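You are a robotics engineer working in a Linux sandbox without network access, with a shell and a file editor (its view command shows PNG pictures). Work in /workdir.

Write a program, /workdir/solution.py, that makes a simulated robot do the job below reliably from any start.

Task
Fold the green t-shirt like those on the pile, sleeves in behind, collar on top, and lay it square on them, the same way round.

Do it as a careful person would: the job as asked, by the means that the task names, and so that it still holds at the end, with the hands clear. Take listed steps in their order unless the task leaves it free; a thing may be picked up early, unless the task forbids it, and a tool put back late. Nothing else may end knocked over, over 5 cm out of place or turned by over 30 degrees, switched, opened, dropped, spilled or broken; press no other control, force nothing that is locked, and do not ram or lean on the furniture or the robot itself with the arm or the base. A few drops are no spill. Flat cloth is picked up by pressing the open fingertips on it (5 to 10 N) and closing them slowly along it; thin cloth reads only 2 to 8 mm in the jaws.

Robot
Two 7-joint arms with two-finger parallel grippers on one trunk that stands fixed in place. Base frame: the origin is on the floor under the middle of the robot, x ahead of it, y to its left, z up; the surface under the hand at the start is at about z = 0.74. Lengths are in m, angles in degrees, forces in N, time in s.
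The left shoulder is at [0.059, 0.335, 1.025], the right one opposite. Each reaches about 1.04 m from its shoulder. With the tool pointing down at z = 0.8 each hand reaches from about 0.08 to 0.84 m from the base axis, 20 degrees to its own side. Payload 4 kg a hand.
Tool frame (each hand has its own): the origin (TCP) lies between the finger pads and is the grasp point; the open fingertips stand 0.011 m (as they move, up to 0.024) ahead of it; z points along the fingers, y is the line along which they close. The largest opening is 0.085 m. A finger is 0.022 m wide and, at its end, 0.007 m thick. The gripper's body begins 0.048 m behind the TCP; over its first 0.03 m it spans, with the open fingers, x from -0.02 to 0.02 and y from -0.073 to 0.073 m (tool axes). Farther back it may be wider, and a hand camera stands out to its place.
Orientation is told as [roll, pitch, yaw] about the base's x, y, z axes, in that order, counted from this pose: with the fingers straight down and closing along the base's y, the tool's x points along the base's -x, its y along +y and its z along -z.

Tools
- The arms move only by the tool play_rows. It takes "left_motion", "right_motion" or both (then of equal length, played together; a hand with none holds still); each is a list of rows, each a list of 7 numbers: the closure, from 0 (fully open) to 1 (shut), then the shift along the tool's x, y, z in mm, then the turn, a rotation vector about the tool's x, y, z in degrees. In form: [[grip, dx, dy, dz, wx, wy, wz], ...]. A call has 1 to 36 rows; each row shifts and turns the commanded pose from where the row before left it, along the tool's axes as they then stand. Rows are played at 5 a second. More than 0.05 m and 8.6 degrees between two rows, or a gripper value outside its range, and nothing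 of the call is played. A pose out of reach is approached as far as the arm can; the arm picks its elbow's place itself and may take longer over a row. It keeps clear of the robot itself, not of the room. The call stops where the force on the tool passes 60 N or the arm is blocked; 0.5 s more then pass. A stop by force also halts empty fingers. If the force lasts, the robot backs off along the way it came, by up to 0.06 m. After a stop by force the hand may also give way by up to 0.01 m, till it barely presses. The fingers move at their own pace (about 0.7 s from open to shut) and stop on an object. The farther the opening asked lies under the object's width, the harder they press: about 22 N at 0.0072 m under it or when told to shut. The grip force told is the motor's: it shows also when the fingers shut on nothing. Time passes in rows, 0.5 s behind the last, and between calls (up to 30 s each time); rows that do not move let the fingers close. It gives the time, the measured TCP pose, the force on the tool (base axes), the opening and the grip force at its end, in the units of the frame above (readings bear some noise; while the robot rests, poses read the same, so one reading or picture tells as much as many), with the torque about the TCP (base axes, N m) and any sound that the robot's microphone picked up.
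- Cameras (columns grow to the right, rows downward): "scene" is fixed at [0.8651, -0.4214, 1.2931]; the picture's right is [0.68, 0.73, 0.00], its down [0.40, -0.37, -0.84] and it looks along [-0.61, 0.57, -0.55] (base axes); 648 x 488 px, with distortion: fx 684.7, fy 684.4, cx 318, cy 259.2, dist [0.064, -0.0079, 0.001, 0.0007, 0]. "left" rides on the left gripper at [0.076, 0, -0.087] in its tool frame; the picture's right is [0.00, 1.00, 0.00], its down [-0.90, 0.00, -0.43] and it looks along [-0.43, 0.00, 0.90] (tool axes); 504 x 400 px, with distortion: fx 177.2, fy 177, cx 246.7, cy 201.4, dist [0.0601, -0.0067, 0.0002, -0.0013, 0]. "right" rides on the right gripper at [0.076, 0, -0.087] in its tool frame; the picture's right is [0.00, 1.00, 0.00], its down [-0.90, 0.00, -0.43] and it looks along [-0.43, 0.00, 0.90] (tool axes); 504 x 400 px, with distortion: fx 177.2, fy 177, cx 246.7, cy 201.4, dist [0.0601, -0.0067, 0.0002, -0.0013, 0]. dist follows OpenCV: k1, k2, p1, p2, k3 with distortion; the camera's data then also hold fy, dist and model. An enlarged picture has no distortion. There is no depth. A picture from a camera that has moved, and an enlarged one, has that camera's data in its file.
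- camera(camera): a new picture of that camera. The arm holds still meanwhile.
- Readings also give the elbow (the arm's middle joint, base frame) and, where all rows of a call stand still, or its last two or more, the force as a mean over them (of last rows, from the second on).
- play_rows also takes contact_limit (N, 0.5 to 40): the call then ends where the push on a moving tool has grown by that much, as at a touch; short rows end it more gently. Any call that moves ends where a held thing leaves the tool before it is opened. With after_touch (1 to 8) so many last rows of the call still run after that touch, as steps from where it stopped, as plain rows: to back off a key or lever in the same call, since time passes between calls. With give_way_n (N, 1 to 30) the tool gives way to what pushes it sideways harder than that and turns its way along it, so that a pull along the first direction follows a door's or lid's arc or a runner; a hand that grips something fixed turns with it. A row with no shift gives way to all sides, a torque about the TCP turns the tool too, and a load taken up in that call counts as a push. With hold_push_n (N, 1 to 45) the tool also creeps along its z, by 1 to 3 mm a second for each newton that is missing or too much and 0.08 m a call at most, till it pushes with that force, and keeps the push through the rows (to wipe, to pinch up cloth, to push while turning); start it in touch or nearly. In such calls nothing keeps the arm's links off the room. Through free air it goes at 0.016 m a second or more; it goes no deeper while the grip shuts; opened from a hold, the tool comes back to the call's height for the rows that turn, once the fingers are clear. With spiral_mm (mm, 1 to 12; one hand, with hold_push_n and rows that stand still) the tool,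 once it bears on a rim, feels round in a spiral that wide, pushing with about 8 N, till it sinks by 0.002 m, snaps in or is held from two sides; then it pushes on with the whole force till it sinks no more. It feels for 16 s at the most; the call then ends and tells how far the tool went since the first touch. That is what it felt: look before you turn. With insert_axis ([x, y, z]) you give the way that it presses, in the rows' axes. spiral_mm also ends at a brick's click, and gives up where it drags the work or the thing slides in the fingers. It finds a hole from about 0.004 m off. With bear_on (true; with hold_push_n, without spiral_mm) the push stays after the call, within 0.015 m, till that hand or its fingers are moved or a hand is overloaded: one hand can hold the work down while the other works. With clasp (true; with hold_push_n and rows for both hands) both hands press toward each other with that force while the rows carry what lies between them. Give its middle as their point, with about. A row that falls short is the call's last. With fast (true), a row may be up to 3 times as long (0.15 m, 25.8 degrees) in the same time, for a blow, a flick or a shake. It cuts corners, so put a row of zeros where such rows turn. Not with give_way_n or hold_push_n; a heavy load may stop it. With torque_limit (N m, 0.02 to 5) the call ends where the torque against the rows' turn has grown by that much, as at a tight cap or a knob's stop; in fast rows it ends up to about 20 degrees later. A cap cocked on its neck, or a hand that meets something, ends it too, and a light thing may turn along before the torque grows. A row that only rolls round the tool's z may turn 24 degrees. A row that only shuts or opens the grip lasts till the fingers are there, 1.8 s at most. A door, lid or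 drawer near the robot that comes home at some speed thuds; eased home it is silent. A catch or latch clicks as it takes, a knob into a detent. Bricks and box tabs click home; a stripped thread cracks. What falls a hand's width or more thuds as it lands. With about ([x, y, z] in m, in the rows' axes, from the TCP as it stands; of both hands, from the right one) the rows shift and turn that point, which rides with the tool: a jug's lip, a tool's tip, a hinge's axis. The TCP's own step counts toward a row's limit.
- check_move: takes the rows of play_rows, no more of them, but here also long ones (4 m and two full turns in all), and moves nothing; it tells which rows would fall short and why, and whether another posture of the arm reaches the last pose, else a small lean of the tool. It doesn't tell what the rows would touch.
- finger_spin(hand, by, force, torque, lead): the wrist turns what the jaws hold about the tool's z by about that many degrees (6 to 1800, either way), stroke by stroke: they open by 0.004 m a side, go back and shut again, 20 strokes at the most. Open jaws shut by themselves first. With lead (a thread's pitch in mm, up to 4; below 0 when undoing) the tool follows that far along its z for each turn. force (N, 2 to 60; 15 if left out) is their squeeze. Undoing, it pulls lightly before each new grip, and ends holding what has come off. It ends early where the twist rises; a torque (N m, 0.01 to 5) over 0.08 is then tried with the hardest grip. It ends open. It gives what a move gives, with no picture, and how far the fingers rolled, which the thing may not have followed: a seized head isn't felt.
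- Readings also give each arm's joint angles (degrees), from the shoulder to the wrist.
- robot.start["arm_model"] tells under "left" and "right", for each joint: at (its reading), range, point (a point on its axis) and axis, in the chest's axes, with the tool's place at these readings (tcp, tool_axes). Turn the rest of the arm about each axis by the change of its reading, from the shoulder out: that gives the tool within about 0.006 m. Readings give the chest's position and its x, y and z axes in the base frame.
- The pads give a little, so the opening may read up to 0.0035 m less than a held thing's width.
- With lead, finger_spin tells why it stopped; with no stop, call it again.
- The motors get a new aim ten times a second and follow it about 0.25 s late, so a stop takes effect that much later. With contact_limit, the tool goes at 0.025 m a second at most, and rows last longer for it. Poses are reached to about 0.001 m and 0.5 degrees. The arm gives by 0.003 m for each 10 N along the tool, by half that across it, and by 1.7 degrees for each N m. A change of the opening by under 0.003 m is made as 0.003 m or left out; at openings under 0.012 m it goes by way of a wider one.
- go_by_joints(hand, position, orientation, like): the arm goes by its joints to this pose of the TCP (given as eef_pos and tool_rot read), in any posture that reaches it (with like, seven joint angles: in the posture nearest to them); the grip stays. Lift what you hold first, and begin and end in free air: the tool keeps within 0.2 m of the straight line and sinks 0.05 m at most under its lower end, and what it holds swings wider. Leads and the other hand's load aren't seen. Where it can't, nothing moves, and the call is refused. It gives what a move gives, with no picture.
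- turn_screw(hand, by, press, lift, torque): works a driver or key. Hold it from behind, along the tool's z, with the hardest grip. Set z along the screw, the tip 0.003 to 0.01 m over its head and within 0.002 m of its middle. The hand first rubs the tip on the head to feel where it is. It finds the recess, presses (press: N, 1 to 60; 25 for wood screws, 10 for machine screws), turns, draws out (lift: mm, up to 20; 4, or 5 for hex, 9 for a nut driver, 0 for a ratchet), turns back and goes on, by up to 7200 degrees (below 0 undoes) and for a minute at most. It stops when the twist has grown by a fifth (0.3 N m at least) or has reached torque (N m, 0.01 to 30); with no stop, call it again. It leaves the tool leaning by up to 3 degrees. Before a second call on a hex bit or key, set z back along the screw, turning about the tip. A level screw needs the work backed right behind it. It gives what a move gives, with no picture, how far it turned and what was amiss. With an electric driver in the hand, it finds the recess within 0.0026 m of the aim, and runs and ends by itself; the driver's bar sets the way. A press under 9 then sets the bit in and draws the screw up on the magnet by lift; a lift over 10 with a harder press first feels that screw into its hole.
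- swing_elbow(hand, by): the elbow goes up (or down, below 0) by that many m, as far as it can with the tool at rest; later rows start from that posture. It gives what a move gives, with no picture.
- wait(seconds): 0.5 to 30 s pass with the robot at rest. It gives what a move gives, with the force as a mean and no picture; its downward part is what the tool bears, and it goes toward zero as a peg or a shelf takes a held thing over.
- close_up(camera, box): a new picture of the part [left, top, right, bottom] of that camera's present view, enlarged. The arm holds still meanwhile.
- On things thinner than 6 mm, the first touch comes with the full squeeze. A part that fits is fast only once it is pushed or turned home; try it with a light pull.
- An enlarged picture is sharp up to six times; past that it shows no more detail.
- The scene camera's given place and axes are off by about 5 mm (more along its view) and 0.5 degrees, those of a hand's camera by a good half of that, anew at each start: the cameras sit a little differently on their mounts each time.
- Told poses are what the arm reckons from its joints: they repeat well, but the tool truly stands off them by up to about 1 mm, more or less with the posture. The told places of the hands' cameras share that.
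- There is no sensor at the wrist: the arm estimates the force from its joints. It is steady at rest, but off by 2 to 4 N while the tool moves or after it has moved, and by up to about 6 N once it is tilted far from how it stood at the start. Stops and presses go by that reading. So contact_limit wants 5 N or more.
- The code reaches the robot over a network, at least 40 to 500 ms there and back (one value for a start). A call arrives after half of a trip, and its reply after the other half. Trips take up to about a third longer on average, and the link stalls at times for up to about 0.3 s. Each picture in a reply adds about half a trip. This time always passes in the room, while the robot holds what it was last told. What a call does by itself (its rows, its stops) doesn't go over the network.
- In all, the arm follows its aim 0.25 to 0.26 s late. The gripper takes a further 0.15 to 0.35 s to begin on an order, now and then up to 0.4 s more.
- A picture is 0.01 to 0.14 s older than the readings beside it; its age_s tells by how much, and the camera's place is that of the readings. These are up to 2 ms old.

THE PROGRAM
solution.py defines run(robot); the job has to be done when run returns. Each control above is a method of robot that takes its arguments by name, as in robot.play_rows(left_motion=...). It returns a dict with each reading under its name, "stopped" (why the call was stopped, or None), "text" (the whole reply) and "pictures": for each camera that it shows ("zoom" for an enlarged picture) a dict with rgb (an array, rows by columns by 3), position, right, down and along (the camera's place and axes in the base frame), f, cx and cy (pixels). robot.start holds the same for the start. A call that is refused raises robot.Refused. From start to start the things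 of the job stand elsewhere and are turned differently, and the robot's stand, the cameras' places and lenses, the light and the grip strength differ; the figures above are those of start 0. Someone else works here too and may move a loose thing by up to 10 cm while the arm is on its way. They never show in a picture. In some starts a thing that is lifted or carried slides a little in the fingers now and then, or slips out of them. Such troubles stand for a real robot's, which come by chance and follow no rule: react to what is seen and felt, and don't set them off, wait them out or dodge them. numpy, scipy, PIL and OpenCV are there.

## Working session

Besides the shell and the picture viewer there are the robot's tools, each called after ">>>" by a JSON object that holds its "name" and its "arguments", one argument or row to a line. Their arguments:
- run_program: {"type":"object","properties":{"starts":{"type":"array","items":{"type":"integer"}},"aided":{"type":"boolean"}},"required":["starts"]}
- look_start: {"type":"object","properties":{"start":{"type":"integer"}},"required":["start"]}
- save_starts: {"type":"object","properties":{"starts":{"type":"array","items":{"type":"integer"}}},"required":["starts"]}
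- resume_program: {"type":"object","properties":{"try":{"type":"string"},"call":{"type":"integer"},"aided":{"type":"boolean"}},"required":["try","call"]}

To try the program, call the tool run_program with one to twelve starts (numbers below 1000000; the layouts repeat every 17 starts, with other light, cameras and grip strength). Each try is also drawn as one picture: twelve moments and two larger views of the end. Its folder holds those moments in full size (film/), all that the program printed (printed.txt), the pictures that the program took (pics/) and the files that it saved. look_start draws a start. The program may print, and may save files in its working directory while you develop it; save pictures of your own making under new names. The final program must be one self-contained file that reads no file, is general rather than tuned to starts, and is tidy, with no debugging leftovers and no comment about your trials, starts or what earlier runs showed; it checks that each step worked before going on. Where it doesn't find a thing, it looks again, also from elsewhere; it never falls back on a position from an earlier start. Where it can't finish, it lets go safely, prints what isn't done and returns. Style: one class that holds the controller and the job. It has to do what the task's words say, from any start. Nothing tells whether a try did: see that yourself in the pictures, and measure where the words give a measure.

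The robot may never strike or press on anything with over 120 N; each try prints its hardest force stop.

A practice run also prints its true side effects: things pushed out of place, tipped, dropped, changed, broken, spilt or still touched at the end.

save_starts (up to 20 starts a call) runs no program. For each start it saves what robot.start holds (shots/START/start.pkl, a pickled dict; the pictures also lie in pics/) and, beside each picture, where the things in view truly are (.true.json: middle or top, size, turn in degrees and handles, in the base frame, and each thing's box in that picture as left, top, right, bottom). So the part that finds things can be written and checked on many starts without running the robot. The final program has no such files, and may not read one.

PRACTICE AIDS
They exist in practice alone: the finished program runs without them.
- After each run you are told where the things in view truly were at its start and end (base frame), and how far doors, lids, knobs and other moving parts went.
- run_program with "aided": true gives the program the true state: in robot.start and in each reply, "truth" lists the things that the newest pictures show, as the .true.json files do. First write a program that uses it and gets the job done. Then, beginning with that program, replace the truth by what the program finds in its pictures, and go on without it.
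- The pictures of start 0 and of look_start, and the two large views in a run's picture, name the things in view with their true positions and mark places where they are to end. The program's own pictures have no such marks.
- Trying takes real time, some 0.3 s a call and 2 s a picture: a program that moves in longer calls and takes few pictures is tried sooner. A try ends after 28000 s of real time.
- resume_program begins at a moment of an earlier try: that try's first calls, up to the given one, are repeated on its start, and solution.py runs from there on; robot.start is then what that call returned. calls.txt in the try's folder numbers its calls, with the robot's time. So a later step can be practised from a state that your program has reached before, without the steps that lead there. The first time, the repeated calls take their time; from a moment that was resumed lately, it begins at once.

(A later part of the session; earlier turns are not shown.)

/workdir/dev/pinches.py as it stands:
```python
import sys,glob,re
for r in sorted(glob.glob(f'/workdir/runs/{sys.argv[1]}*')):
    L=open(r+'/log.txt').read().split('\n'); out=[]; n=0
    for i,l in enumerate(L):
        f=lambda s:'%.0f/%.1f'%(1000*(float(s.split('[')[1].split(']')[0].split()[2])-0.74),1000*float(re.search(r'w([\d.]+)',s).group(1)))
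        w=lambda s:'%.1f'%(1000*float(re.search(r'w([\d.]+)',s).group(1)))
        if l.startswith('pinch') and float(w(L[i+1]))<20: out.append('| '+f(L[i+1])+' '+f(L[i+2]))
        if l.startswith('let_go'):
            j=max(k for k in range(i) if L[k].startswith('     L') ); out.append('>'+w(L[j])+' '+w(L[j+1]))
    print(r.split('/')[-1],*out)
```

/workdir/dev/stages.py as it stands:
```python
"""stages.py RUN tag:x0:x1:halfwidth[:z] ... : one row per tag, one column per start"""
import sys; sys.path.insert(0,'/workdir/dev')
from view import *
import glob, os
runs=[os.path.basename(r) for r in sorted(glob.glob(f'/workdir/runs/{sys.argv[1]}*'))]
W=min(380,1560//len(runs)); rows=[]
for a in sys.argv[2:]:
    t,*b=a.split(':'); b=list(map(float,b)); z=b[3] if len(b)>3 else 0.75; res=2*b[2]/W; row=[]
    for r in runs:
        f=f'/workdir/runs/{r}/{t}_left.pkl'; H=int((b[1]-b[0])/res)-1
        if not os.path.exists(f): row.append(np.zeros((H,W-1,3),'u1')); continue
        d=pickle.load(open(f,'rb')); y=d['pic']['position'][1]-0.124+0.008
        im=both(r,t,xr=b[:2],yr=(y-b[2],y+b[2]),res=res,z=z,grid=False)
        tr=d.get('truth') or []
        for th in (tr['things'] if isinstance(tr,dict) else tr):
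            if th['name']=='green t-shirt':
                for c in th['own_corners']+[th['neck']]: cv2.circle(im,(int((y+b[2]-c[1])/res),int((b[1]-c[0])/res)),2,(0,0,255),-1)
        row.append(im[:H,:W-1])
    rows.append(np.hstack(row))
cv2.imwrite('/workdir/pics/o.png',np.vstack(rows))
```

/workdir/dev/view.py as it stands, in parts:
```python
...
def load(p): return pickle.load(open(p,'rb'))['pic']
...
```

```bash
cd /workdir; python3 dev/stages.py 018 v4:0.2:0.96:0.35 v6:0.22:0.95:0.18:0.755 v7:0.22:0.68:0.18:0.765; python3 dev/final.py 018; cat dev/view.py; cat dev/zoom2.py
```

```text
018_start12 L+6 R+2 far+27 near+0 286x380 (278x353)
018_start16 L+23 R+21 far+18 near-4 325x369 (279x355)
018_start2 L+21 R+3 far+26 near-9 302x369 (277x352)
018_start3 L+2 R+16 far+4 near-2 293x350 (275x348)
018_start5 L+6 R+9 far+28 near+0 296x384 (281x356)
018_start7 L-3 R+31 far-4 near-10 305x335 (276x350)
import numpy as np, cv2, pickle, sys
def project(pic, P):
    d = np.asarray(P, float) - pic['position']
    z = d @ pic['along']; x = d @ pic['right'] / z; y = d @ pic['down'] / z
    ok = z > 0.01
    if 'dist' in pic:
        k1,k2,p1,p2,k3 = pic['dist']; r2 = x*x+y*y
        ok = ok & (r2 < 3.6)
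        s = 1+k1*r2+k2*r2*r2+k3*r2**3
        x, y = x*s+2*p1*x*y+p2*(r2+2*x*x), y*s+p1*(r2+2*y*y)+2*p2*x*y
    u = pic['f']*x+pic['cx']; v = pic.get('fy',pic['f'])*y+pic['cy']
    return np.where(ok,u,-1), np.where(ok,v,-1)
def ortho(pic, z=0.742, xr=(0.1,1.15), yr=(-0.8,0.8), res=0.0015, grid=True):
    xs = np.arange(xr[1], xr[0], -res); ys = np.arange(yr[1], yr[0], -res)
    X,Y = np.meshgrid(xs, ys, indexing='ij')
    u,v = project(pic, np.stack([X,Y,np.full_like(X,z)],-1))
    im = cv2.remap(np.ascontiguousarray(pic['rgb'][...,::-1]), u.astype('f4'), v.astype('f4'), cv2.INTER_LINEAR)
    if grid: drawgrid(im,xr,yr,res)
    return im
def drawgrid(im,xr,yr,res):
    o=im.copy()
    for x in np.arange(np.ceil(xr[0]*10),xr[1]*10):
        r=int(round((xr[1]-x/10)/res)); cv2.line(o,(0,r),(im.shape[1],r),(0,255,255),1); cv2.putText(im,'%.1f'%(x/10),(2,r-2),0,.4,(0,255,255),1)
    for y in np.arange(np.ceil(yr[0]*10),yr[1]*10):
        c=int(round((yr[1]-y/10)/res)); cv2.line(o,(c,0),(c,im.shape[0]),(0,255,255),1); cv2.putText(im,'%.1f'%(y/10),(c+2,12),0,.4,(0,255,255),1)
    im[:]=cv2.addWeighted(im,.8,o,.2,0)
def load(p): return pickle.load(open(p,'rb'))['pic']
def both(run, tag, xr=(0.15,1.05), yr=(-0.5,0.65), res=0.0013, z=0.745, grid=True):
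    """stitch: each pixel from the camera that sees it best"""
    import os
    xs = np.arange(xr[1], xr[0], -res); ys = np.arange(yr[1], yr[0], -res)
    X,Y = np.meshgrid(xs, ys, indexing='ij'); P=np.stack([X,Y,np.full_like(X,z)],-1)
    best=np.full(X.shape,1e9); out=np.zeros(X.shape+(3,),'u1')
    for c in ('left','right'):
        f=f'/workdir/runs/{run}/{tag}_{c}.pkl'
        if not os.path.exists(f): continue
        pic=load(f); u,v=project(pic,P); im=ortho(pic,z,xr,yr,res,False)
        m=np.percentile(pic['rgb'],97); im=np.clip((im/max(m,50.))**0.8*235,0,255).astype('u1')
        H,W=pic['rgb'].shape[:2]
        cost=np.linalg.norm(P[...,:2]-pic['position'][:2],axis=-1)+10*(v>215+np.abs(u-pic['cx'])*0.55)+100*((u<0)|(u>W-1)|(v<0)|(v>H-1))
        s=cost<best; out[s]=im[s]; best[s]=cost[s]
    if grid: drawgrid(out,xr,yr,res)
    cv2.putText(out,run.replace('start','')+' '+tag,(30,26),0,.5,(0,0,0),1,cv2.LINE_AA)
    return out
if __name__=='__main__':
    run=sys.argv[1]; tags=sys.argv[2:]
    res=0.0013 if len(tags)==1 else 0.0017 if len(tags)<=4 else 0.0024
    ims=[both(run,t,res=res) for t in tags]; cols=1 if len(ims)==1 else 2 if len(ims)<=4 else 3
    while len(ims)%cols: ims.append(ims[0]*0)
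    cv2.imwrite('/workdir/pics/o.png',np.vstack([np.hstack(ims[k:k+cols]) for k in range(0,len(ims),cols)]))
import sys; sys.path.insert(0,'/workdir/dev')
from view import *
# usage: zoom2.py cols width run:tag:x0:x1:y0:y1[:z] ...   (marks true corners)
cols,W=int(sys.argv[1]),int(sys.argv[2]); ims=[]
for a in sys.argv[3:]:
    r,t,*b=a.split(':'); b=list(map(float,b)); z=b[4] if len(b)>4 else 0.746
    res=(b[3]-b[2])/W
    im=both(r,t,xr=b[:2],yr=b[2:4],res=res,z=z)
    tr=pickle.load(open(f'/workdir/runs/{r}/{t}_left.pkl','rb')).get('truth') or []
    for th in (tr['things'] if isinstance(tr,dict) else tr):
        if th['name']=='green t-shirt':
            for c in th['own_corners']+[th['neck']]: cv2.circle(im,(int((b[3]-c[1])/res),int((b[1]-c[0])/res)),3,(0,0,255),-1)
    ims.append(im[:,:W-1])
H=max(i.shape[0] for i in ims); ims=[np.vstack([i,np.zeros((H-i.shape[0],)+i.shape[1:],'u1')]) for i in ims]
while len(ims)%cols: ims.append(ims[0]*0)
cv2.imwrite('/workdir/pics/o.png',np.vstack([np.hstack(ims[k:k+cols]) for k in range(0,len(ims),cols)]))
```

View /workdir/pics/o.png

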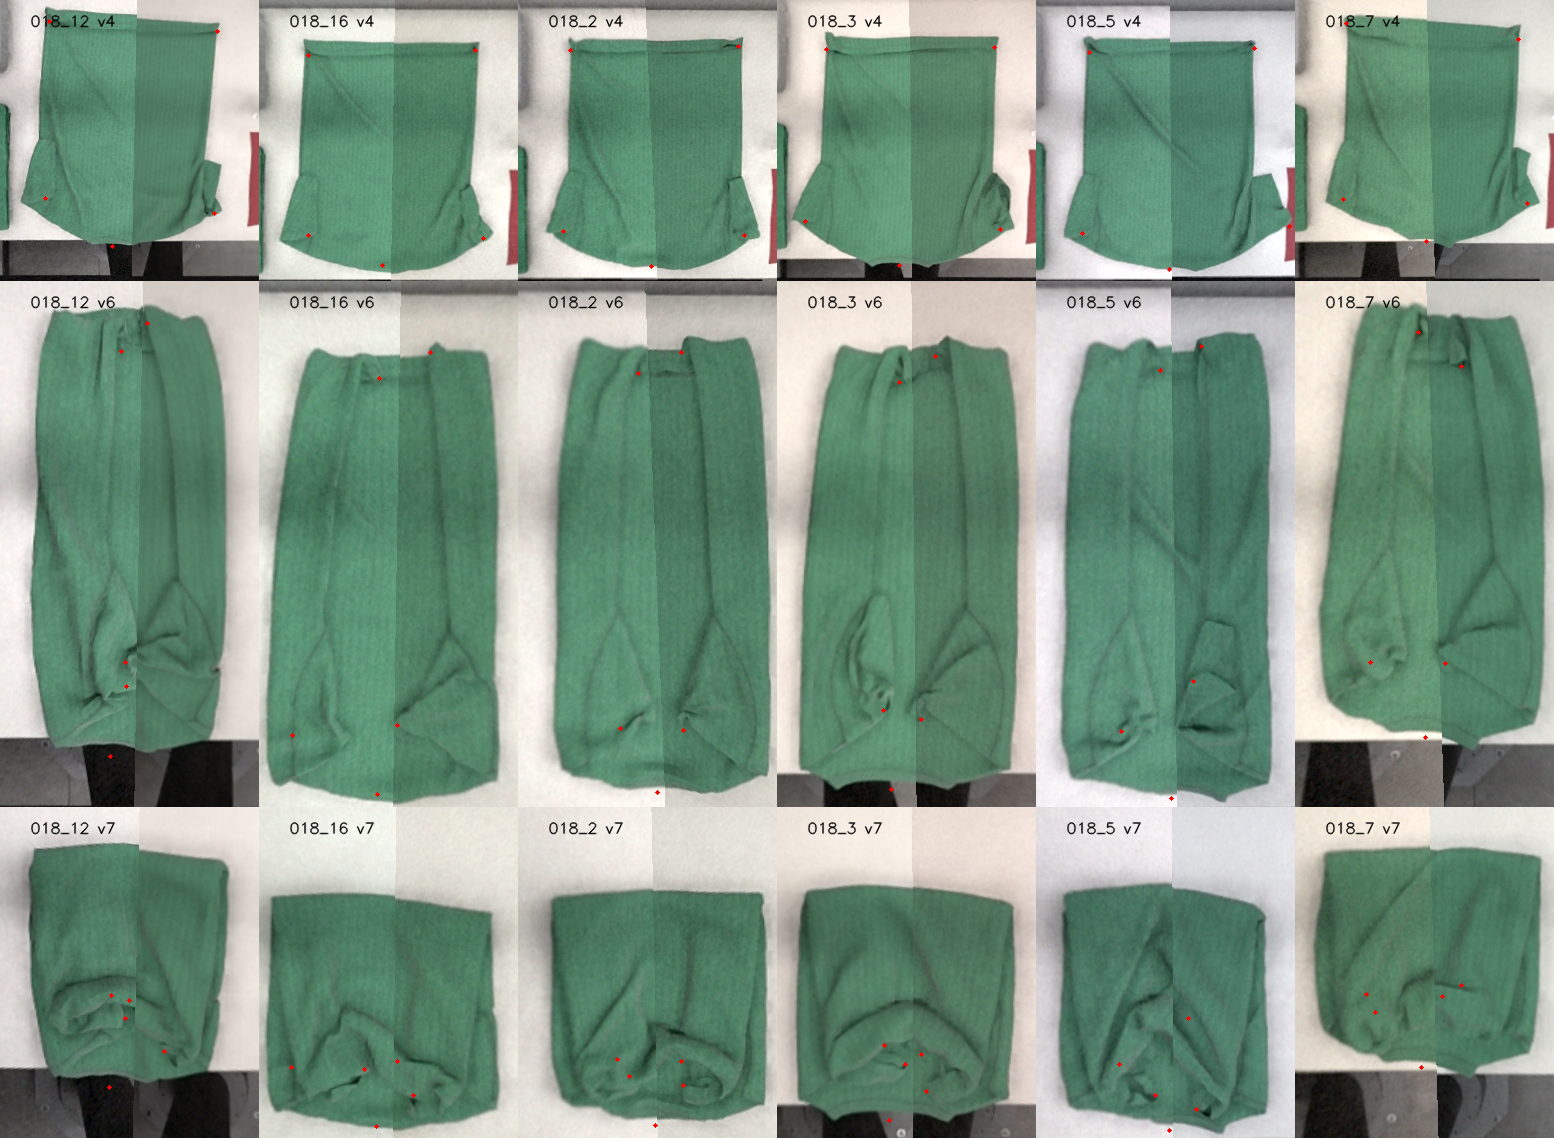

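View /workdir/pics/f.png

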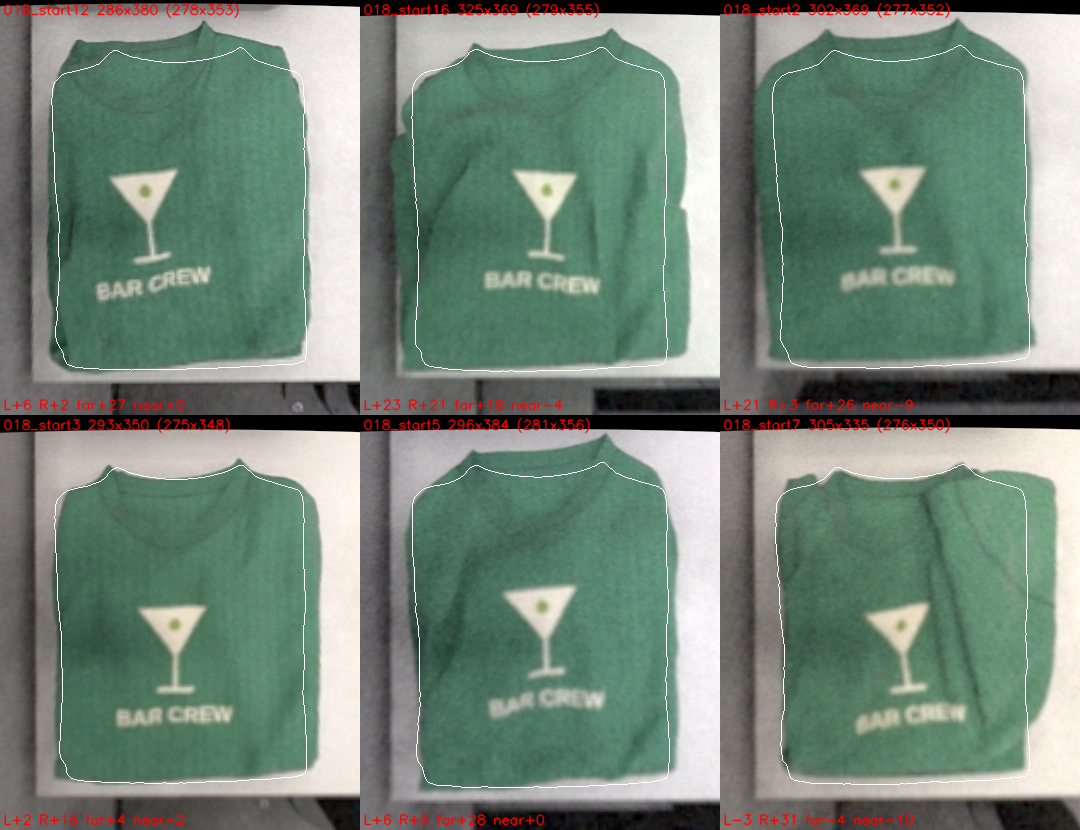

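```bash
cd /workdir; python3 dev/stages.py 014 v3:0.25:0.85:0.35 v4:0.2:0.96:0.35 v6:0.22:0.95:0.25:0.755; cp pics/o.png pics/o1.png; python3 dev/stages.py 015 v4:0.2:0.96:0.35 v6:0.22:0.95:0.25:0.755; python3 - <<'E'
import cv2,numpy as np
a=cv2.imread('/workdir/pics/o1.png');b=cv2.imread('/workdir/pics/o.png')
w=min(a.shape[1],b.shape[1]); im=np.vstack([a[:,:w],b[:,:w]]); cv2.imwrite('/workdir/pics/o.png',cv2.resize(im,None,fx=.65,fy=.65,interpolation=cv2.INTER_AREA))
E
diff <(sed -n '/def quarter_turn/,/def outline/p' src/main_014.py) <(sed -n '/def quarter_turn/,/def outline/p' src/main.py) | grep '^<' | head -70; python3 dev/pinches.py 014; python3 dev/pinches.py 015; python3 dev/pinches.py 018
```

```text
<         x, y, span = self.middle_x, max(-0.13, self.room[0] + 0.17), HEM_SPAN - 0.02
<         self.let_go()
<         top = TABLE + SHIRT_LENGTH + 0.015
<         high, start = np.array([TURN_X, 0.03]), np.array([self.collar_x + 0.02, self.middle_y])
<         self.move(self.shifted(HANDS, (0, 0, 0.05), step=0.02), self.pair(high, 1.08, 90, HEM_SPAN - 0.01, yaws),
<                   *[self.pair(high + share * ((0.5, self.middle_y) - high), top, 90 - 90 * share, HEM_SPAN - 0.01, yaws)
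<                   self.pair(start + (0.05, 0), top, 0, HEM_SPAN, yaws, step=0.035), self.pair(start, top, 0, HEM_SPAN, yaws, rows=4))
<         self.move(*[self.pair(start + (ahead, 0), TABLE + height, 0, HEM_SPAN, yaws)
<                     for ahead, height in ((0.0, 0.6), (0.31, 0.3), (0.57, 0.04), (0.615, 0.015))])
<         self.let_go()
<         middle, along, width = self.sides(shirt, collar + 0.3, collar + 0.56)
<         across = np.array([-along[1], along[0]])
<         shoulders = shirt[shirt[:, 0] < collar + 0.25]
<         return {"middle": middle, "along": along, "across": across, "width": width,
<                 "hem": {hand: self.corner(shirt, along + SIDE[hand] * across) for hand in HANDS},
<                 "sleeve": {hand: self.corner(shoulders, SIDE[hand] * across - 0.45 * along) for hand in HANDS}}
<         edge = shape["hem"][far] + (shape["width"] / 2 - (shape["hem"][far] - shape["middle"]) @ outward) * outward
<         held = {far: edge - 0.022 * along - 0.022 * outward, near: shape["sleeve"][far] + 0.016 * along - 0.026 * outward}
<         marks = {far: shape["middle"] + (width / 2 + 0.004) * outward, near: shape["middle"] + (width / 2 + 0.008) * outward}
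<         leans = {far: grasps[far][4:6], near: grasps[near][4:6] * P["el"]}
<         self.turn_flap(marks, outward, {far: 0, near: -2 * askew}, leans, 0.012)
<         collar = strip[:, 0].min()
<         middle, along, _ = self.sides(strip, collar + 0.08, collar + 0.58)
<         across = np.array([-along[1], along[0]])
<         askew = {hand: 65 * SIDE[hand] for hand in HANDS}
<         grasps, sweeps = {}, {}
<             held = self.corner(strip, along + SIDE[hand] * across) - 0.024 * along - 0.022 * SIDE[hand] * across
<             closing = self.bearing(along) + askew[hand]
<             sweeps[hand] = -0.02 * self.unit(closing)
<             grasps[hand] = self.grasp(hand, held - sweeps[hand], closing, 0.04)
<         self.pinch(grasps, sweeps, 0.01)
<         mark = middle + (((strip - middle) @ along).min() + length + 0.012) * along
<         self.turn_flap({hand: mark for hand in HANDS}, along, {hand: -2 * askew[hand] for hand in HANDS},
<                        {hand: np.zeros(2) for hand in HANDS}, 0.018)
014_start12 | 3/4.0 2/4.3 >4.0 4.0 | 5/4.0 9/4.0 >3.6 3.6
014_start16 | 2/3.9 2/6.9 >3.9 6.4 | 6/5.3 8/3.2 >4.8 2.8 | 13/3.7 11/3.2 >3.7 3.2 | 8/3.2 10/3.2 >2.8 3.2 | 15/2.3 13/4.8 >2.3 3.9 | 10/3.7 10/5.3 >3.7 2.8
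014_start2 | 2/6.5 2/4.2 >4.2 3.4 | 6/2.3 8/3.4 >2.3 3.4 | 10/4.9 8/6.8 >4.9 4.6 | 12/4.2 13/4.6 >3.4 4.6 | 16/4.9 14/7.2 >3.4 4.6 | 9/6.1 10/3.0 >3.4 3.0
014_start7 | 5/4.1 2/6.1 >4.1 5.1 | 5/7.1 7/6.5 >2.4 2.4 | 9/3.1 7/3.7 >3.1 3.7 | 11/4.8 11/3.1 >4.8 3.1 | 15/3.1 13/3.7 >2.7 2.7 | 8/4.4 11/4.1 >4.4 3.7
015_start12 | 3/4.0 2/4.9 >4.0 4.3 | 5/7.9 8/2.9 >4.3 2.9
015_start16 | 2/5.5 2/7.6 >5.3 3.9 | 4/6.4 7/5.3 >5.5 2.8
015_start2 | 2/6.8 2/5.7 >4.2 4.9 | 5/6.5 7/6.1 >3.4 3.4 | 10/4.2 8/3.0 >4.2 3.0 | 12/3.0 11/1.9 >3.0 1.9 | 15/1.9 13/2.7 >1.9 2.3 | 10/6.1 14/3.4 >5.3 3.4
015_start7 | 5/6.8 2/6.8 >4.1 4.1 | 4/7.1 8/5.1
018_start12 | 3/4.0 2/4.9 >4.0 4.3 | 6/3.6 9/3.6 >3.2 3.2 | 11/4.0 10/2.0 >4.0 2.0 | 8/5.2 10/2.3 >4.9 2.3 | 16/3.2 15/5.2 >2.9 4.9 | 10/7.9 13/7.2 >7.6 5.9
018_start16 | 2/5.3 2/7.1 >4.8 5.5 | 5/3.2 8/5.3 >3.2 2.8 | 12/2.3 10/1.6 >2.3 1.6 | 8/2.1 9/2.1 >1.6 1.6 | 14/2.3 11/5.3 >2.3 4.8 | 9/16.1 10/8.0 >4.8 4.8
018_start2 | 2/6.1 2/4.2 >4.2 3.4 | 5/3.4 7/5.3 >2.7 2.7 | 11/3.4 7/2.3 >3.0 1.9 | 12/1.9 10/2.3 >1.9 2.3 | 15/6.5 14/5.3 >5.3 4.9 | 9/6.5 14/7.2 >6.5 6.8
018_start3 | 2/5.1 2/5.9 >5.1 3.9 | 6/3.9 7/4.7 >3.5 4.3 | 11/3.1 8/2.0 >3.1 1.6 | 10/2.0 10/2.7 >2.0 2.7 | 17/2.7 12/4.3 >2.3 3.9 | 10/8.2 11/5.5 >8.2 4.7
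018_start5 | 3/4.5 1/5.5 >4.5 4.5 | 5/6.5 5/3.5 >3.2 3.5 | 12/3.2 8/2.7 >3.2 2.7 | 10/3.2 9/3.2 >2.7 2.7 | 17/2.0 14/9.2 >2.0 3.5 | 10/7.5 13/7.5 >7.5 7.3
018_start7 | 5/6.8 2/8.2 >4.4 4.1 | 6/6.1 8/5.1 >3.1 2.7 | 10/4.4 6/2.4 >4.4 2.4 | 10/2.0 11/3.1 >1.7 3.1 | 15/8.2 14/3.7 >7.1 3.1 | 9/8.5 11/6.1 >8.2 6.1
```

View /workdir/pics/o.png

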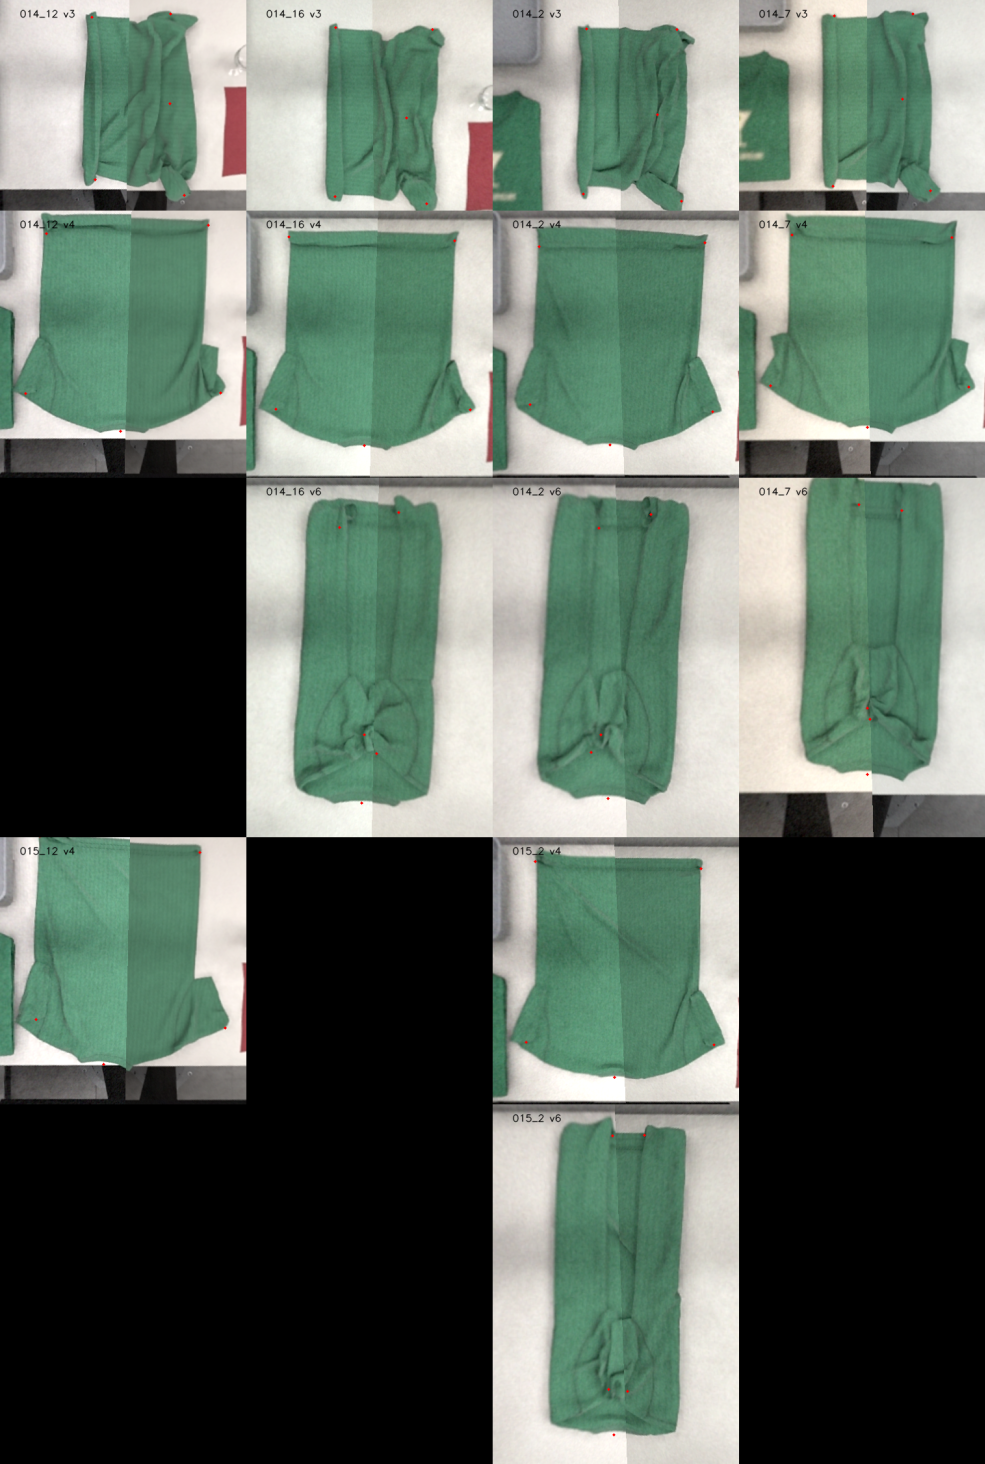

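```bash
cd /workdir; python3 dev/stages.py 014 v7:0.22:0.72:0.2:0.765; python3 - <<'E'
import cv2,glob
print(sorted(glob.glob('/workdir/runs/018_start3/*')))
print(sorted(glob.glob('/workdir/runs/018_start3/film/*')))
E
sed -n '/def turn_flap/,/# ----.*eyes/p;/def fold_hem/,/def outline/p;/def work/,$p' src/main_014.py; sed -n '/def let_go/,/def turn_flap/p' src/main_014.py; cat runs/018_start3/log.txt | cut -c1-170 | sed -n '60,150p'
```

```text
['/workdir/runs/018_start3/calls.txt', '/workdir/runs/018_start3/film', '/workdir/runs/018_start3/film.png', '/workdir/runs/018_start3/log.txt', '/workdir/runs/018_start3/pics', '/workdir/runs/018_start3/printed.txt', '/workdir/runs/018_start3/solution.py', '/workdir/runs/018_start3/v10_left.pkl', '/workdir/runs/018_start3/v1_left.pkl', '/workdir/runs/018_start3/v1_right.pkl', '/workdir/runs/018_start3/v2_left.pkl', '/workdir/runs/018_start3/v3_left.pkl', '/workdir/runs/018_start3/v3_right.pkl', '/workdir/runs/018_start3/v4_left.pkl', '/workdir/runs/018_start3/v4_right.pkl', '/workdir/runs/018_start3/v5_left.pkl', '/workdir/runs/018_start3/v5_right.pkl', '/workdir/runs/018_start3/v6_left.pkl', '/workdir/runs/018_start3/v6_right.pkl', '/workdir/runs/018_start3/v7_left.pkl', '/workdir/runs/018_start3/v7_right.pkl', '/workdir/runs/018_start3/v8_left.pkl', '/workdir/runs/018_start3/v9_left.pkl']
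['/workdir/runs/018_start3/film/00_0s.png', '/workdir/runs/018_start3/film/01_20s.png', '/workdir/runs/018_start3/film/02_35s.png', '/workdir/runs/018_start3/film/03_60s.png', '/workdir/runs/018_start3/film/04_76s.png', '/workdir/runs/018_start3/film/05_97s.png', '/workdir/runs/018_start3/film/06_114s.png', '/workdir/runs/018_start3/film/07_142s.png', '/workdir/runs/018_start3/film/08_158s.png', '/workdir/runs/018_start3/film/09_188s.png', '/workdir/runs/018_start3/film/10_201s.png', '/workdir/runs/018_start3/film/11_220s.png']
    def turn_flap(self, marks, outward, twists, leans, rise):
        """Carry the pinched flap over the fold line, which passes through each hand's mark."""
        start = {hand: self.aim[hand] for hand in marks}
        ways = []
        for share in np.linspace(0, 1, 11)[1:]:
            done = (1 - np.cos(np.pi * share)) / 2
            way = {"step": 0.035}
            for hand, pose in start.items():
                radius = (pose[:2] - marks[hand]) @ outward
                lean = pose[4:6] + done * (leans[hand] - pose[4:6])
                way[hand] = self.pose(hand, pose[:2] - 2 * radius * done * outward,
                                      pose[2] + rise * share + 0.65 * radius * np.sin(np.pi * share),
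                                      pose[3] + twists[hand] * done, lean)
            ways.append(way)
        self.move(*ways)
        self.check_hold(marks)
        self.let_go(marks, -0.025 * outward)

    # ------------------------------------------------------------------ eyes
    def fold_hem(self, strip, length):
        """Fold the hem of the narrow strip up toward the collar."""
        collar = strip[:, 0].min()
        middle, along, _ = self.sides(strip, collar + 0.08, collar + 0.58)
        across = np.array([-along[1], along[0]])
        askew = {hand: 65 * SIDE[hand] for hand in HANDS}
        grasps, sweeps = {}, {}
        for hand in HANDS:
            held = self.corner(strip, along + SIDE[hand] * across) - 0.024 * along - 0.022 * SIDE[hand] * across
            closing = self.bearing(along) + askew[hand]
            sweeps[hand] = -0.02 * self.unit(closing)
            grasps[hand] = self.grasp(hand, held - sweeps[hand], closing, 0.04)
        self.move(self.above(grasps, 0.12))
        self.pinch(grasps, sweeps, 0.01)
        mark = middle + (((strip - middle) @ along).min() + length + 0.012) * along
        self.turn_flap({hand: mark for hand in HANDS}, along, {hand: -2 * askew[hand] for hand in HANDS},
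                       {hand: np.zeros(2) for hand in HANDS}, 0.018)

    def outline(self, mask):
    def work(self):
        shirt = self.find_things()
        heap_at = self.quarter_turn(shirt)
        self.spread(self.points(self.look_at_shirt(heap_at)))
        for hand in HANDS:
            shape = self.measure_spread(self.points(self.look_at_shirt())) if hand == "left" else shape
            self.fold_side(hand, shape, 0.279)
            mask = self.look_at_shirt()
        self.fold_hem(self.points(mask), 0.36)
        packet = self.outline(self.look_at_shirt((self.collar_x + 0.2, self.middle_y), TABLE + 0.015))
        pile = self.measure_pile()
        self.stack(packet, pile)
        view = self.top_view([self.picture_over(pile["centre"])], pile["top"] + 0.01)
        return self.outline(self.garment_at(view, pile["centre"]))


def run(robot):
    ShirtFolder(robot).work()
    def let_go(self, hands=HANDS, onward=(0, 0)):
        grip = self.closure(0.035)
        self.move(self.shifted(hands, grip=grip), self.shifted(hands, (*onward, 0.01), grip, step=0.015),
                  self.shifted(hands, (*onward, 0.08), grip, step=0.03))

    def turn_flap(self, marks, outward, twists, leans, rise):
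     R [0.357 0.254 0.805] [-132   21   24] F [1.3, 0.1, -0.1] w0.0363 [ 47  49 -35  96  84  34 -88]
pinch t=98.6 real=549  
     L [0.854 0.179 0.753] [178  39  -1] F [0.0, -0.5, 2.5] w0.0363 [-10  75 -56  70 104  45 -72]
     R [0.359 0.256 0.751] [-132   21   24] F [-0.3, 0.1, -0.2] w0.0363 [ 50  54 -30  97  94  31 -99]
pinch t=100.5 real=563  
     L [0.857 0.162 0.751] [178  39  -1] F [0.0, 1.0, 5.0] w0.0031 [ -8  76 -56  67 102  45 -71]
     R [0.374 0.249 0.748] [-132   22   24] F [-1.4, 2.1, 7.2] w0.0020 [  48   54  -30   98   96   30 -100]
turn_flap t=104.3 real=599  
     L [0.852 0.01  0.763] [178  39  -1] F [-0.8, 0.1, 2.9] w0.0031 [ 10  79 -57  51  98  53 -70]
     R [ 0.365 -0.002  0.757] [-232    6    7] F [0.0, 0.5, 0.4] w0.0016 [  28   40  -27  115   45   25 -141]
let_go t=107.1 real=616  
     L [ 0.85  -0.031  0.841] [178  39  -1] F [0.4, -1.2, 0.6] w0.0300 [ 16  75 -61  42  92  60 -61]
     R [ 0.331 -0.024  0.841] [-232    7    7] F [0.3, -0.2, -0.3] w0.0296 [  19   28  -40  119   34   34 -134]
fold_side t=109.7 real=617  
     L [0.699 0.153 0.949] [178   0   0] F [0.3, -0.2, 1.3] w0.0300 [  4  66 -73  27  64 104 -29]
     R [ 0.421 -0.197  0.9  ] [-232    0    0] F [0.3, 0.4, 0.1] w0.0296 [-15  26 -48 107  23  57 -96]
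survey t=114.4 real=622  
     L [0.56  0.154 1.145] [90  5 -2] F [0.6, 0.3, 0.5] w0.0000 [ -6  42 -80  47  49 110  45]
     R [ 0.561 -0.246  1.146] [-90   4   1] F [-0.7, -0.1, 1.1] w0.0000 [-18  40 -79  50  46 110  54]
  view 5 own [[0.808, -0.027, 0.769], [0.832, -0.273, 0.747], [0.342, -0.289, 0.756], [0.355, -0.004, 0.76]] neck [0.245, -0.015, 0.739] mid [0.546, -0.069, 0.747] top 0.
fold_side t=126.9 real=636  
     L [ 0.352 -0.032  0.846] [128   7  -9] F [1.1, 0.1, 1.8] w0.0363 [ 47  26  -5 111   4  32  -3]
     R [ 0.846 -0.273  0.847] [-182   41   -2] F [0.6, -0.2, 0.2] w0.0363 [13 51 12 78 -9 12 -3]
fold_side t=138.6 real=647  
     L [ 0.341 -0.311  0.807] [128  23 -29] F [0.8, -1.0, 1.0] w0.0363 [ 54  51 -29  93  92  31 -95]
     R [ 0.846 -0.272  0.806] [-182   41   -1] F [0.9, -0.2, 0.6] w0.0363 [-22  74 -67  77 109  51 -71]
pinch t=139.8 real=650  
     L [ 0.341 -0.31   0.752] [128  23 -30] F [0.8, -0.2, 1.3] w0.0363 [  56   57  -27   94  105   30 -108]
     R [ 0.846 -0.272  0.753] [-182   41   -1] F [0.6, 0.3, -0.1] w0.0363 [-22  79 -65  78 115  49 -75]
pinch t=141.6 real=663  
     L [ 0.358 -0.305  0.75 ] [128  23 -30] F [-0.1, -0.5, 5.2] w0.0020 [  54   57  -27   94  108   29 -109]
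     R [ 0.854 -0.257  0.75 ] [-182   41   -2] F [-1.3, -1.0, 4.8] w0.0027 [-19  79 -64  75 115  50 -75]
turn_flap t=145.5 real=700  
     L [ 0.367 -0.058  0.759] [228   7  -9] F [0.0, -1.1, 2.3] w0.0020 [  33   43  -28  108   43   28 -138]
     R [ 0.859 -0.102  0.758] [-182   41   -2] F [0.9, -0.7, 1.6] w0.0027 [  0  80 -64  62 110  56 -77]
let_go t=148.3 real=724  
     L [ 0.336 -0.031  0.842] [228   7  -9] F [-0.7, -0.5, 0.9] w0.0300 [  25   31  -38  112   35   36 -133]
     R [ 0.861 -0.062  0.841] [-182   41   -2] F [1.0, 0.0, 0.4] w0.0300 [  4  76 -68  55 104  62 -70]
fold_side t=150.1 real=726  
     L [0.42  0.103 0.901] [227   0   0] F [0.0, -1.5, 0.3] w0.0300 [   1   31  -46  100   25   60 -103]
     R [ 0.7   -0.247  0.95 ] [-182    0    0] F [0.6, 1.2, -1.0] w0.0300 [ -9  66 -83  38  70 104 -32]
survey t=154.3 real=733  
     L [0.559 0.153 1.145] [90  5 -2] F [-0.5, -1.2, -0.4] w0.0000 [ -6  42 -78  47  48 110  45]
     R [ 0.562 -0.247  1.147] [-90   4   1] F [0.0, -0.1, -0.7] w0.0000 [-18  41 -79  49  46 110  54]
  view 6 own [[0.809, -0.026, 0.768], [0.845, -0.076, 0.771], [0.343, -0.057, 0.768], [0.355, -0.004, 0.76]] neck [0.246, -0.015, 0.739] mid [0.547, -0.041, 0.749] top 0.
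fold_hem t=166.1 real=753  
     L [0.855 0.029 0.868] [113  18 -38] F [-0.7, 1.3, 0.1] w0.0468 [  4  72 -20  28 -19  59  67]
     R [ 0.851 -0.138  0.867] [-112   15   33] F [0.4, 0.0, 0.1] w0.0511 [ -2  71 -17  26 -18  68  71]
pinch t=167.7 real=761  
     L [0.855 0.029 0.758] [113  16 -38] F [2.2, -0.4, 1.6] w0.0468 [  4  82 -20  25 -19  56  72]
     R [ 0.851 -0.137  0.758] [-112   14   32] F [0.3, 0.6, 0.9] w0.0511 [ -2  79 -17  26 -18  62  75]
pinch t=170.1 real=784  
     L [0.837 0.017 0.757] [113  16 -37] F [2.5, -0.5, 4.2] w0.0027 [  4  78 -21  34 -19  49  73]
     R [ 0.829 -0.123  0.752] [-112   13   33] F [-1.6, -0.1, 3.8] w0.0043 [ -2  75 -18  37 -18  55  76]
turn_flap t=176.3 real=849  
     L [0.31  0.037 0.773] [ 63 -18 -36] F [0.9, 1.2, -0.9] w0.0023 [-14  54 -44 122 -16  22 115]
     R [ 0.309 -0.104  0.768] [-72 -11  33] F [-0.9, 0.7, -0.1] w0.0039 [-22  48 -42 131 -19  15 116]
let_go t=178.4 real=865  
     L [0.275 0.057 0.855] [ 63 -18 -36] F [1.3, 1.9, -1.7] w0.0304 [-22  40 -52 127 -20  30 112]
     R [ 0.269 -0.116  0.85 ] [-73 -11  34] F [0.5, 0.7, 0.6] w0.0300 [-32  32 -51 136 -24  26 114]
survey t=180.8 real=870  
     L [0.459 0.153 1.146] [90  0 -1] F [0.7, -0.2, 0.1] w0.0000 [  2  20 -36  62  12 100  56]
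     R [ 0.46  -0.247  1.146] [-90   0   0] F [0.1, 1.4, -0.2] w0.0000 [-16  17 -40  68  10  99  69]
  view 7 own [[0.323, -0.037, 0.762], [0.286, -0.066, 0.746], [0.337, -0.06, 0.762], [0.35, -0.008, 0.754]] neck [0.246, -0.015, 0.739] mid [0.417, -0.036, 0.755] top 0.8
picture_over t=188.1 real=879  
     L [0.42  0.317 1.147] [180   0   0] F [0.0, -1.2, 0.4] w0.0000 [ 6  6  4 77  0 97 -2]
     R [ 0.46  -0.247  1.146] [-90   0   0] F [0.7, 0.7, 0.7] w0.0000 [  0  14 -16  68   4  99  75]
  view 8 own [[0.323, -0.037, 0.762], [0.286, -0.066, 0.746], [0.337, -0.06, 0.762], [0.35, -0.008, 0.754]] neck [0.246, -0.015, 0.739] mid [0.417, -0.036, 0.755] top 0.8
picture_over t=189.5 real=881  
     L [0.421 0.435 1.146] [180   0   0] F [0.4, -0.6, 0.8] w0.0000 [-7  9 12 74 -2 97 19]
     R [ 0.46  -0.247  1.146] [-90   0   0] F [0.4, 0.6, 0.4] w0.0000 [  0  14 -16  68   4  99  75]
  view 9 own [[0.323, -0.037, 0.762], [0.286, -0.066, 0.746], [0.337, -0.06, 0.762], [0.35, -0.008, 0.754]] neck [0.246, -0.015, 0.739] mid [0.417, -0.036, 0.755] top 0.8
  == outline {'centre': [0.473, 0.43], 'along': [1.0, 0.019], 'length': 0.354, 'width': 0.276}
  == measure_pile {'centre': [0.473, 0.43], 'along': [1.0, 0.019], 'length': 0.354, 'width': 0.276, 'top': 0.77}
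  == outline {'centre': [0.41, -0.036], 'along': [1.0, -0.022], 'length': 0.323, 'width': 0.298}
stack t=193.0 real=886  
     L [0.557 0.109 0.891] [89  0  0] F [-0.6, 1.4, 0.1] w0.0608 [ 18  39 -12  77   8  66  60]
     R [ 0.553 -0.188  0.894] [-91   1  38] F [-0.5, 1.2, -0.1] w0.0605 [-21  39 -21  93 -31  55 112]
pinch t=194.6 real=891  
     L [0.554 0.027 0.756] [89  0  0] F [0.5, 0.2, 1.1] w0.0608 [ 26  53 -10  76  10  53  53]
     R [ 0.552 -0.107  0.754] [-91   1  38] F [-1.1, 0.9, 0.5] w0.0605 [-13  55 -24  98 -35  34 118]
pinch t=197.2 real=919  
     L [0.525 0.029 0.75 ] [89  0  0] F [2.3, -0.8, 3.5] w0.0082 [ 27  50 -10  82  11  48  51]
     R [ 0.523 -0.099  0.751] [-91   1  38] F [1.5, 1.9, 7.0] w0.0055 [-15  54 -28 104 -37  28 120]
stack t=200.6 real=958  
     L [0.334 0.032 1.112] [89  0  0] F [0.7, 0.3, -0.6] w0.0074 [ 34  14 -18  75   4  92  40]
     R [ 0.333 -0.1    1.111] [-91   1  38] F [-0.1, 0.7, 0.1] w0.0055 [-25  -5 -27 107 -41  78  95]
stack t=206.3 real=1024  
     L [0.682 0.502 1.112] [91 16  0] F [0.2, 0.6, 0.6] w0.0074 [-19  37  -2  41  -3  88 106]
     R [0.685 0.366 1.113] [-72  37  43] F [-0.1, 0.2, -0.2] w0.0051 [ 45  55 -12  30  13  39  56]
stack t=211.5 real=1083  
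```

View /workdir/pics/o.png

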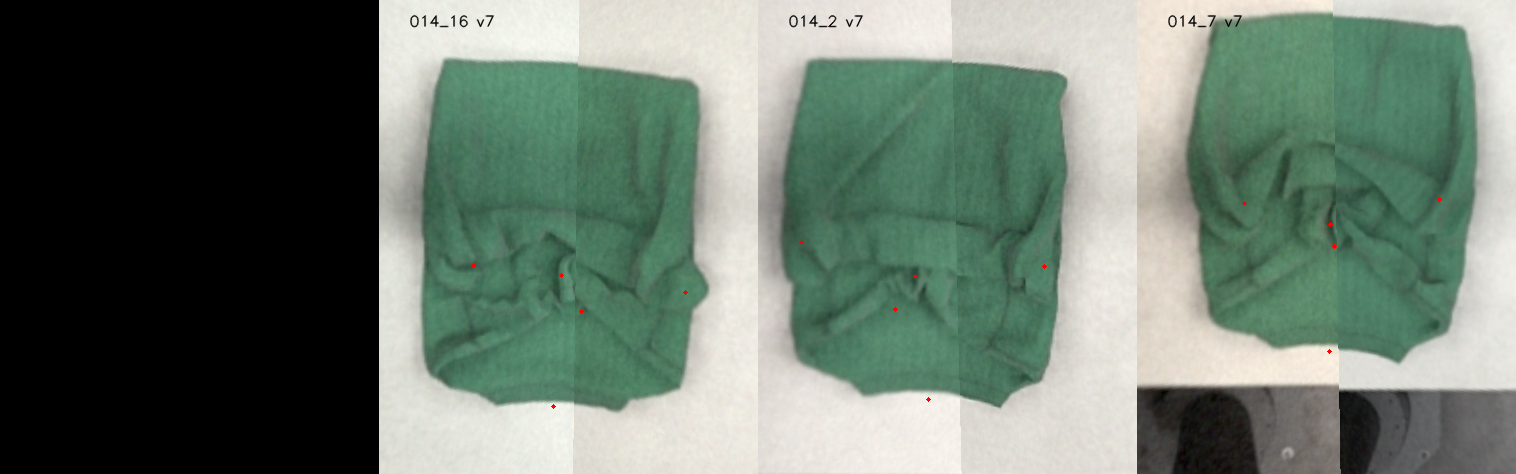

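```bash
cd /workdir; python3 - <<'E'
import pickle,glob
for r in sorted(glob.glob('runs/018*')):
    out=[]
    for v in (4,5,6,7,10):
        d=pickle.load(open(f'{r}/v{v}_left.pkl','rb')); tr=d['truth']; th=tr['things'] if isinstance(tr,dict) else tr
        t=[t for t in th if t['name']=='green t-shirt'][0]; out.append((v,t['top_z'],t['centre'][2]))
    print(r,out)
print(t); print([x for x in th if 'pile' in x['name']])
E
tail -5 runs/018_start3/printed.txt | cut -c1-600; python3 - <<'E'
import cv2,numpy as np,glob
ims=[cv2.imread(sorted(glob.glob(r+'/film/*'))[-1]) for r in sorted(glob.glob('/workdir/runs/018*'))]
print(ims[0].shape)
cv2.imwrite('/workdir/pics/o.png',cv2.imread('/workdir/runs/018_start3/film.png'))
E
```

```text
runs/018_start12 [(4, 0.778, 0.746), (5, 0.782, 0.749), (6, 0.79, 0.75), (7, 0.82, 0.757), (10, 0.836, 0.794)]
runs/018_start16 [(4, 0.774, 0.746), (5, 0.784, 0.748), (6, 0.784, 0.749), (7, 0.796, 0.755), (10, 0.828, 0.793)]
runs/018_start2 [(4, 0.776, 0.746), (5, 0.784, 0.748), (6, 0.784, 0.749), (7, 0.805, 0.754), (10, 0.826, 0.794)]
runs/018_start3 [(4, 0.781, 0.745), (5, 0.782, 0.747), (6, 0.782, 0.749), (7, 0.817, 0.755), (10, 0.824, 0.794)]
runs/018_start5 [(4, 0.778, 0.745), (5, 0.779, 0.746), (6, 0.779, 0.748), (7, 0.805, 0.755), (10, 0.827, 0.795)]
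runs/018_start7 [(4, 0.775, 0.746), (5, 0.785, 0.747), (6, 0.792, 0.75), (7, 0.797, 0.755), (10, 0.841, 0.792)]
{'name': 'green t-shirt', 'centre': [0.529, 0.314, 0.792], 'corners': [[0.371, 0.453, 0.809], [0.398, 0.197, 0.793], [0.684, 0.15, 0.756], [0.686, 0.455, 0.788]], 'top_z': 0.841, 'own_corners': [[0.69, 0.425, 0.779], [0.675, 0.199, 0.778], [0.675, 0.15, 0.747], [0.56, 0.373, 0.797]], 'lies_open': 0.29, 'neck': [0.683, 0.325, 0.79]}
[]
(400, 640, 3)
```

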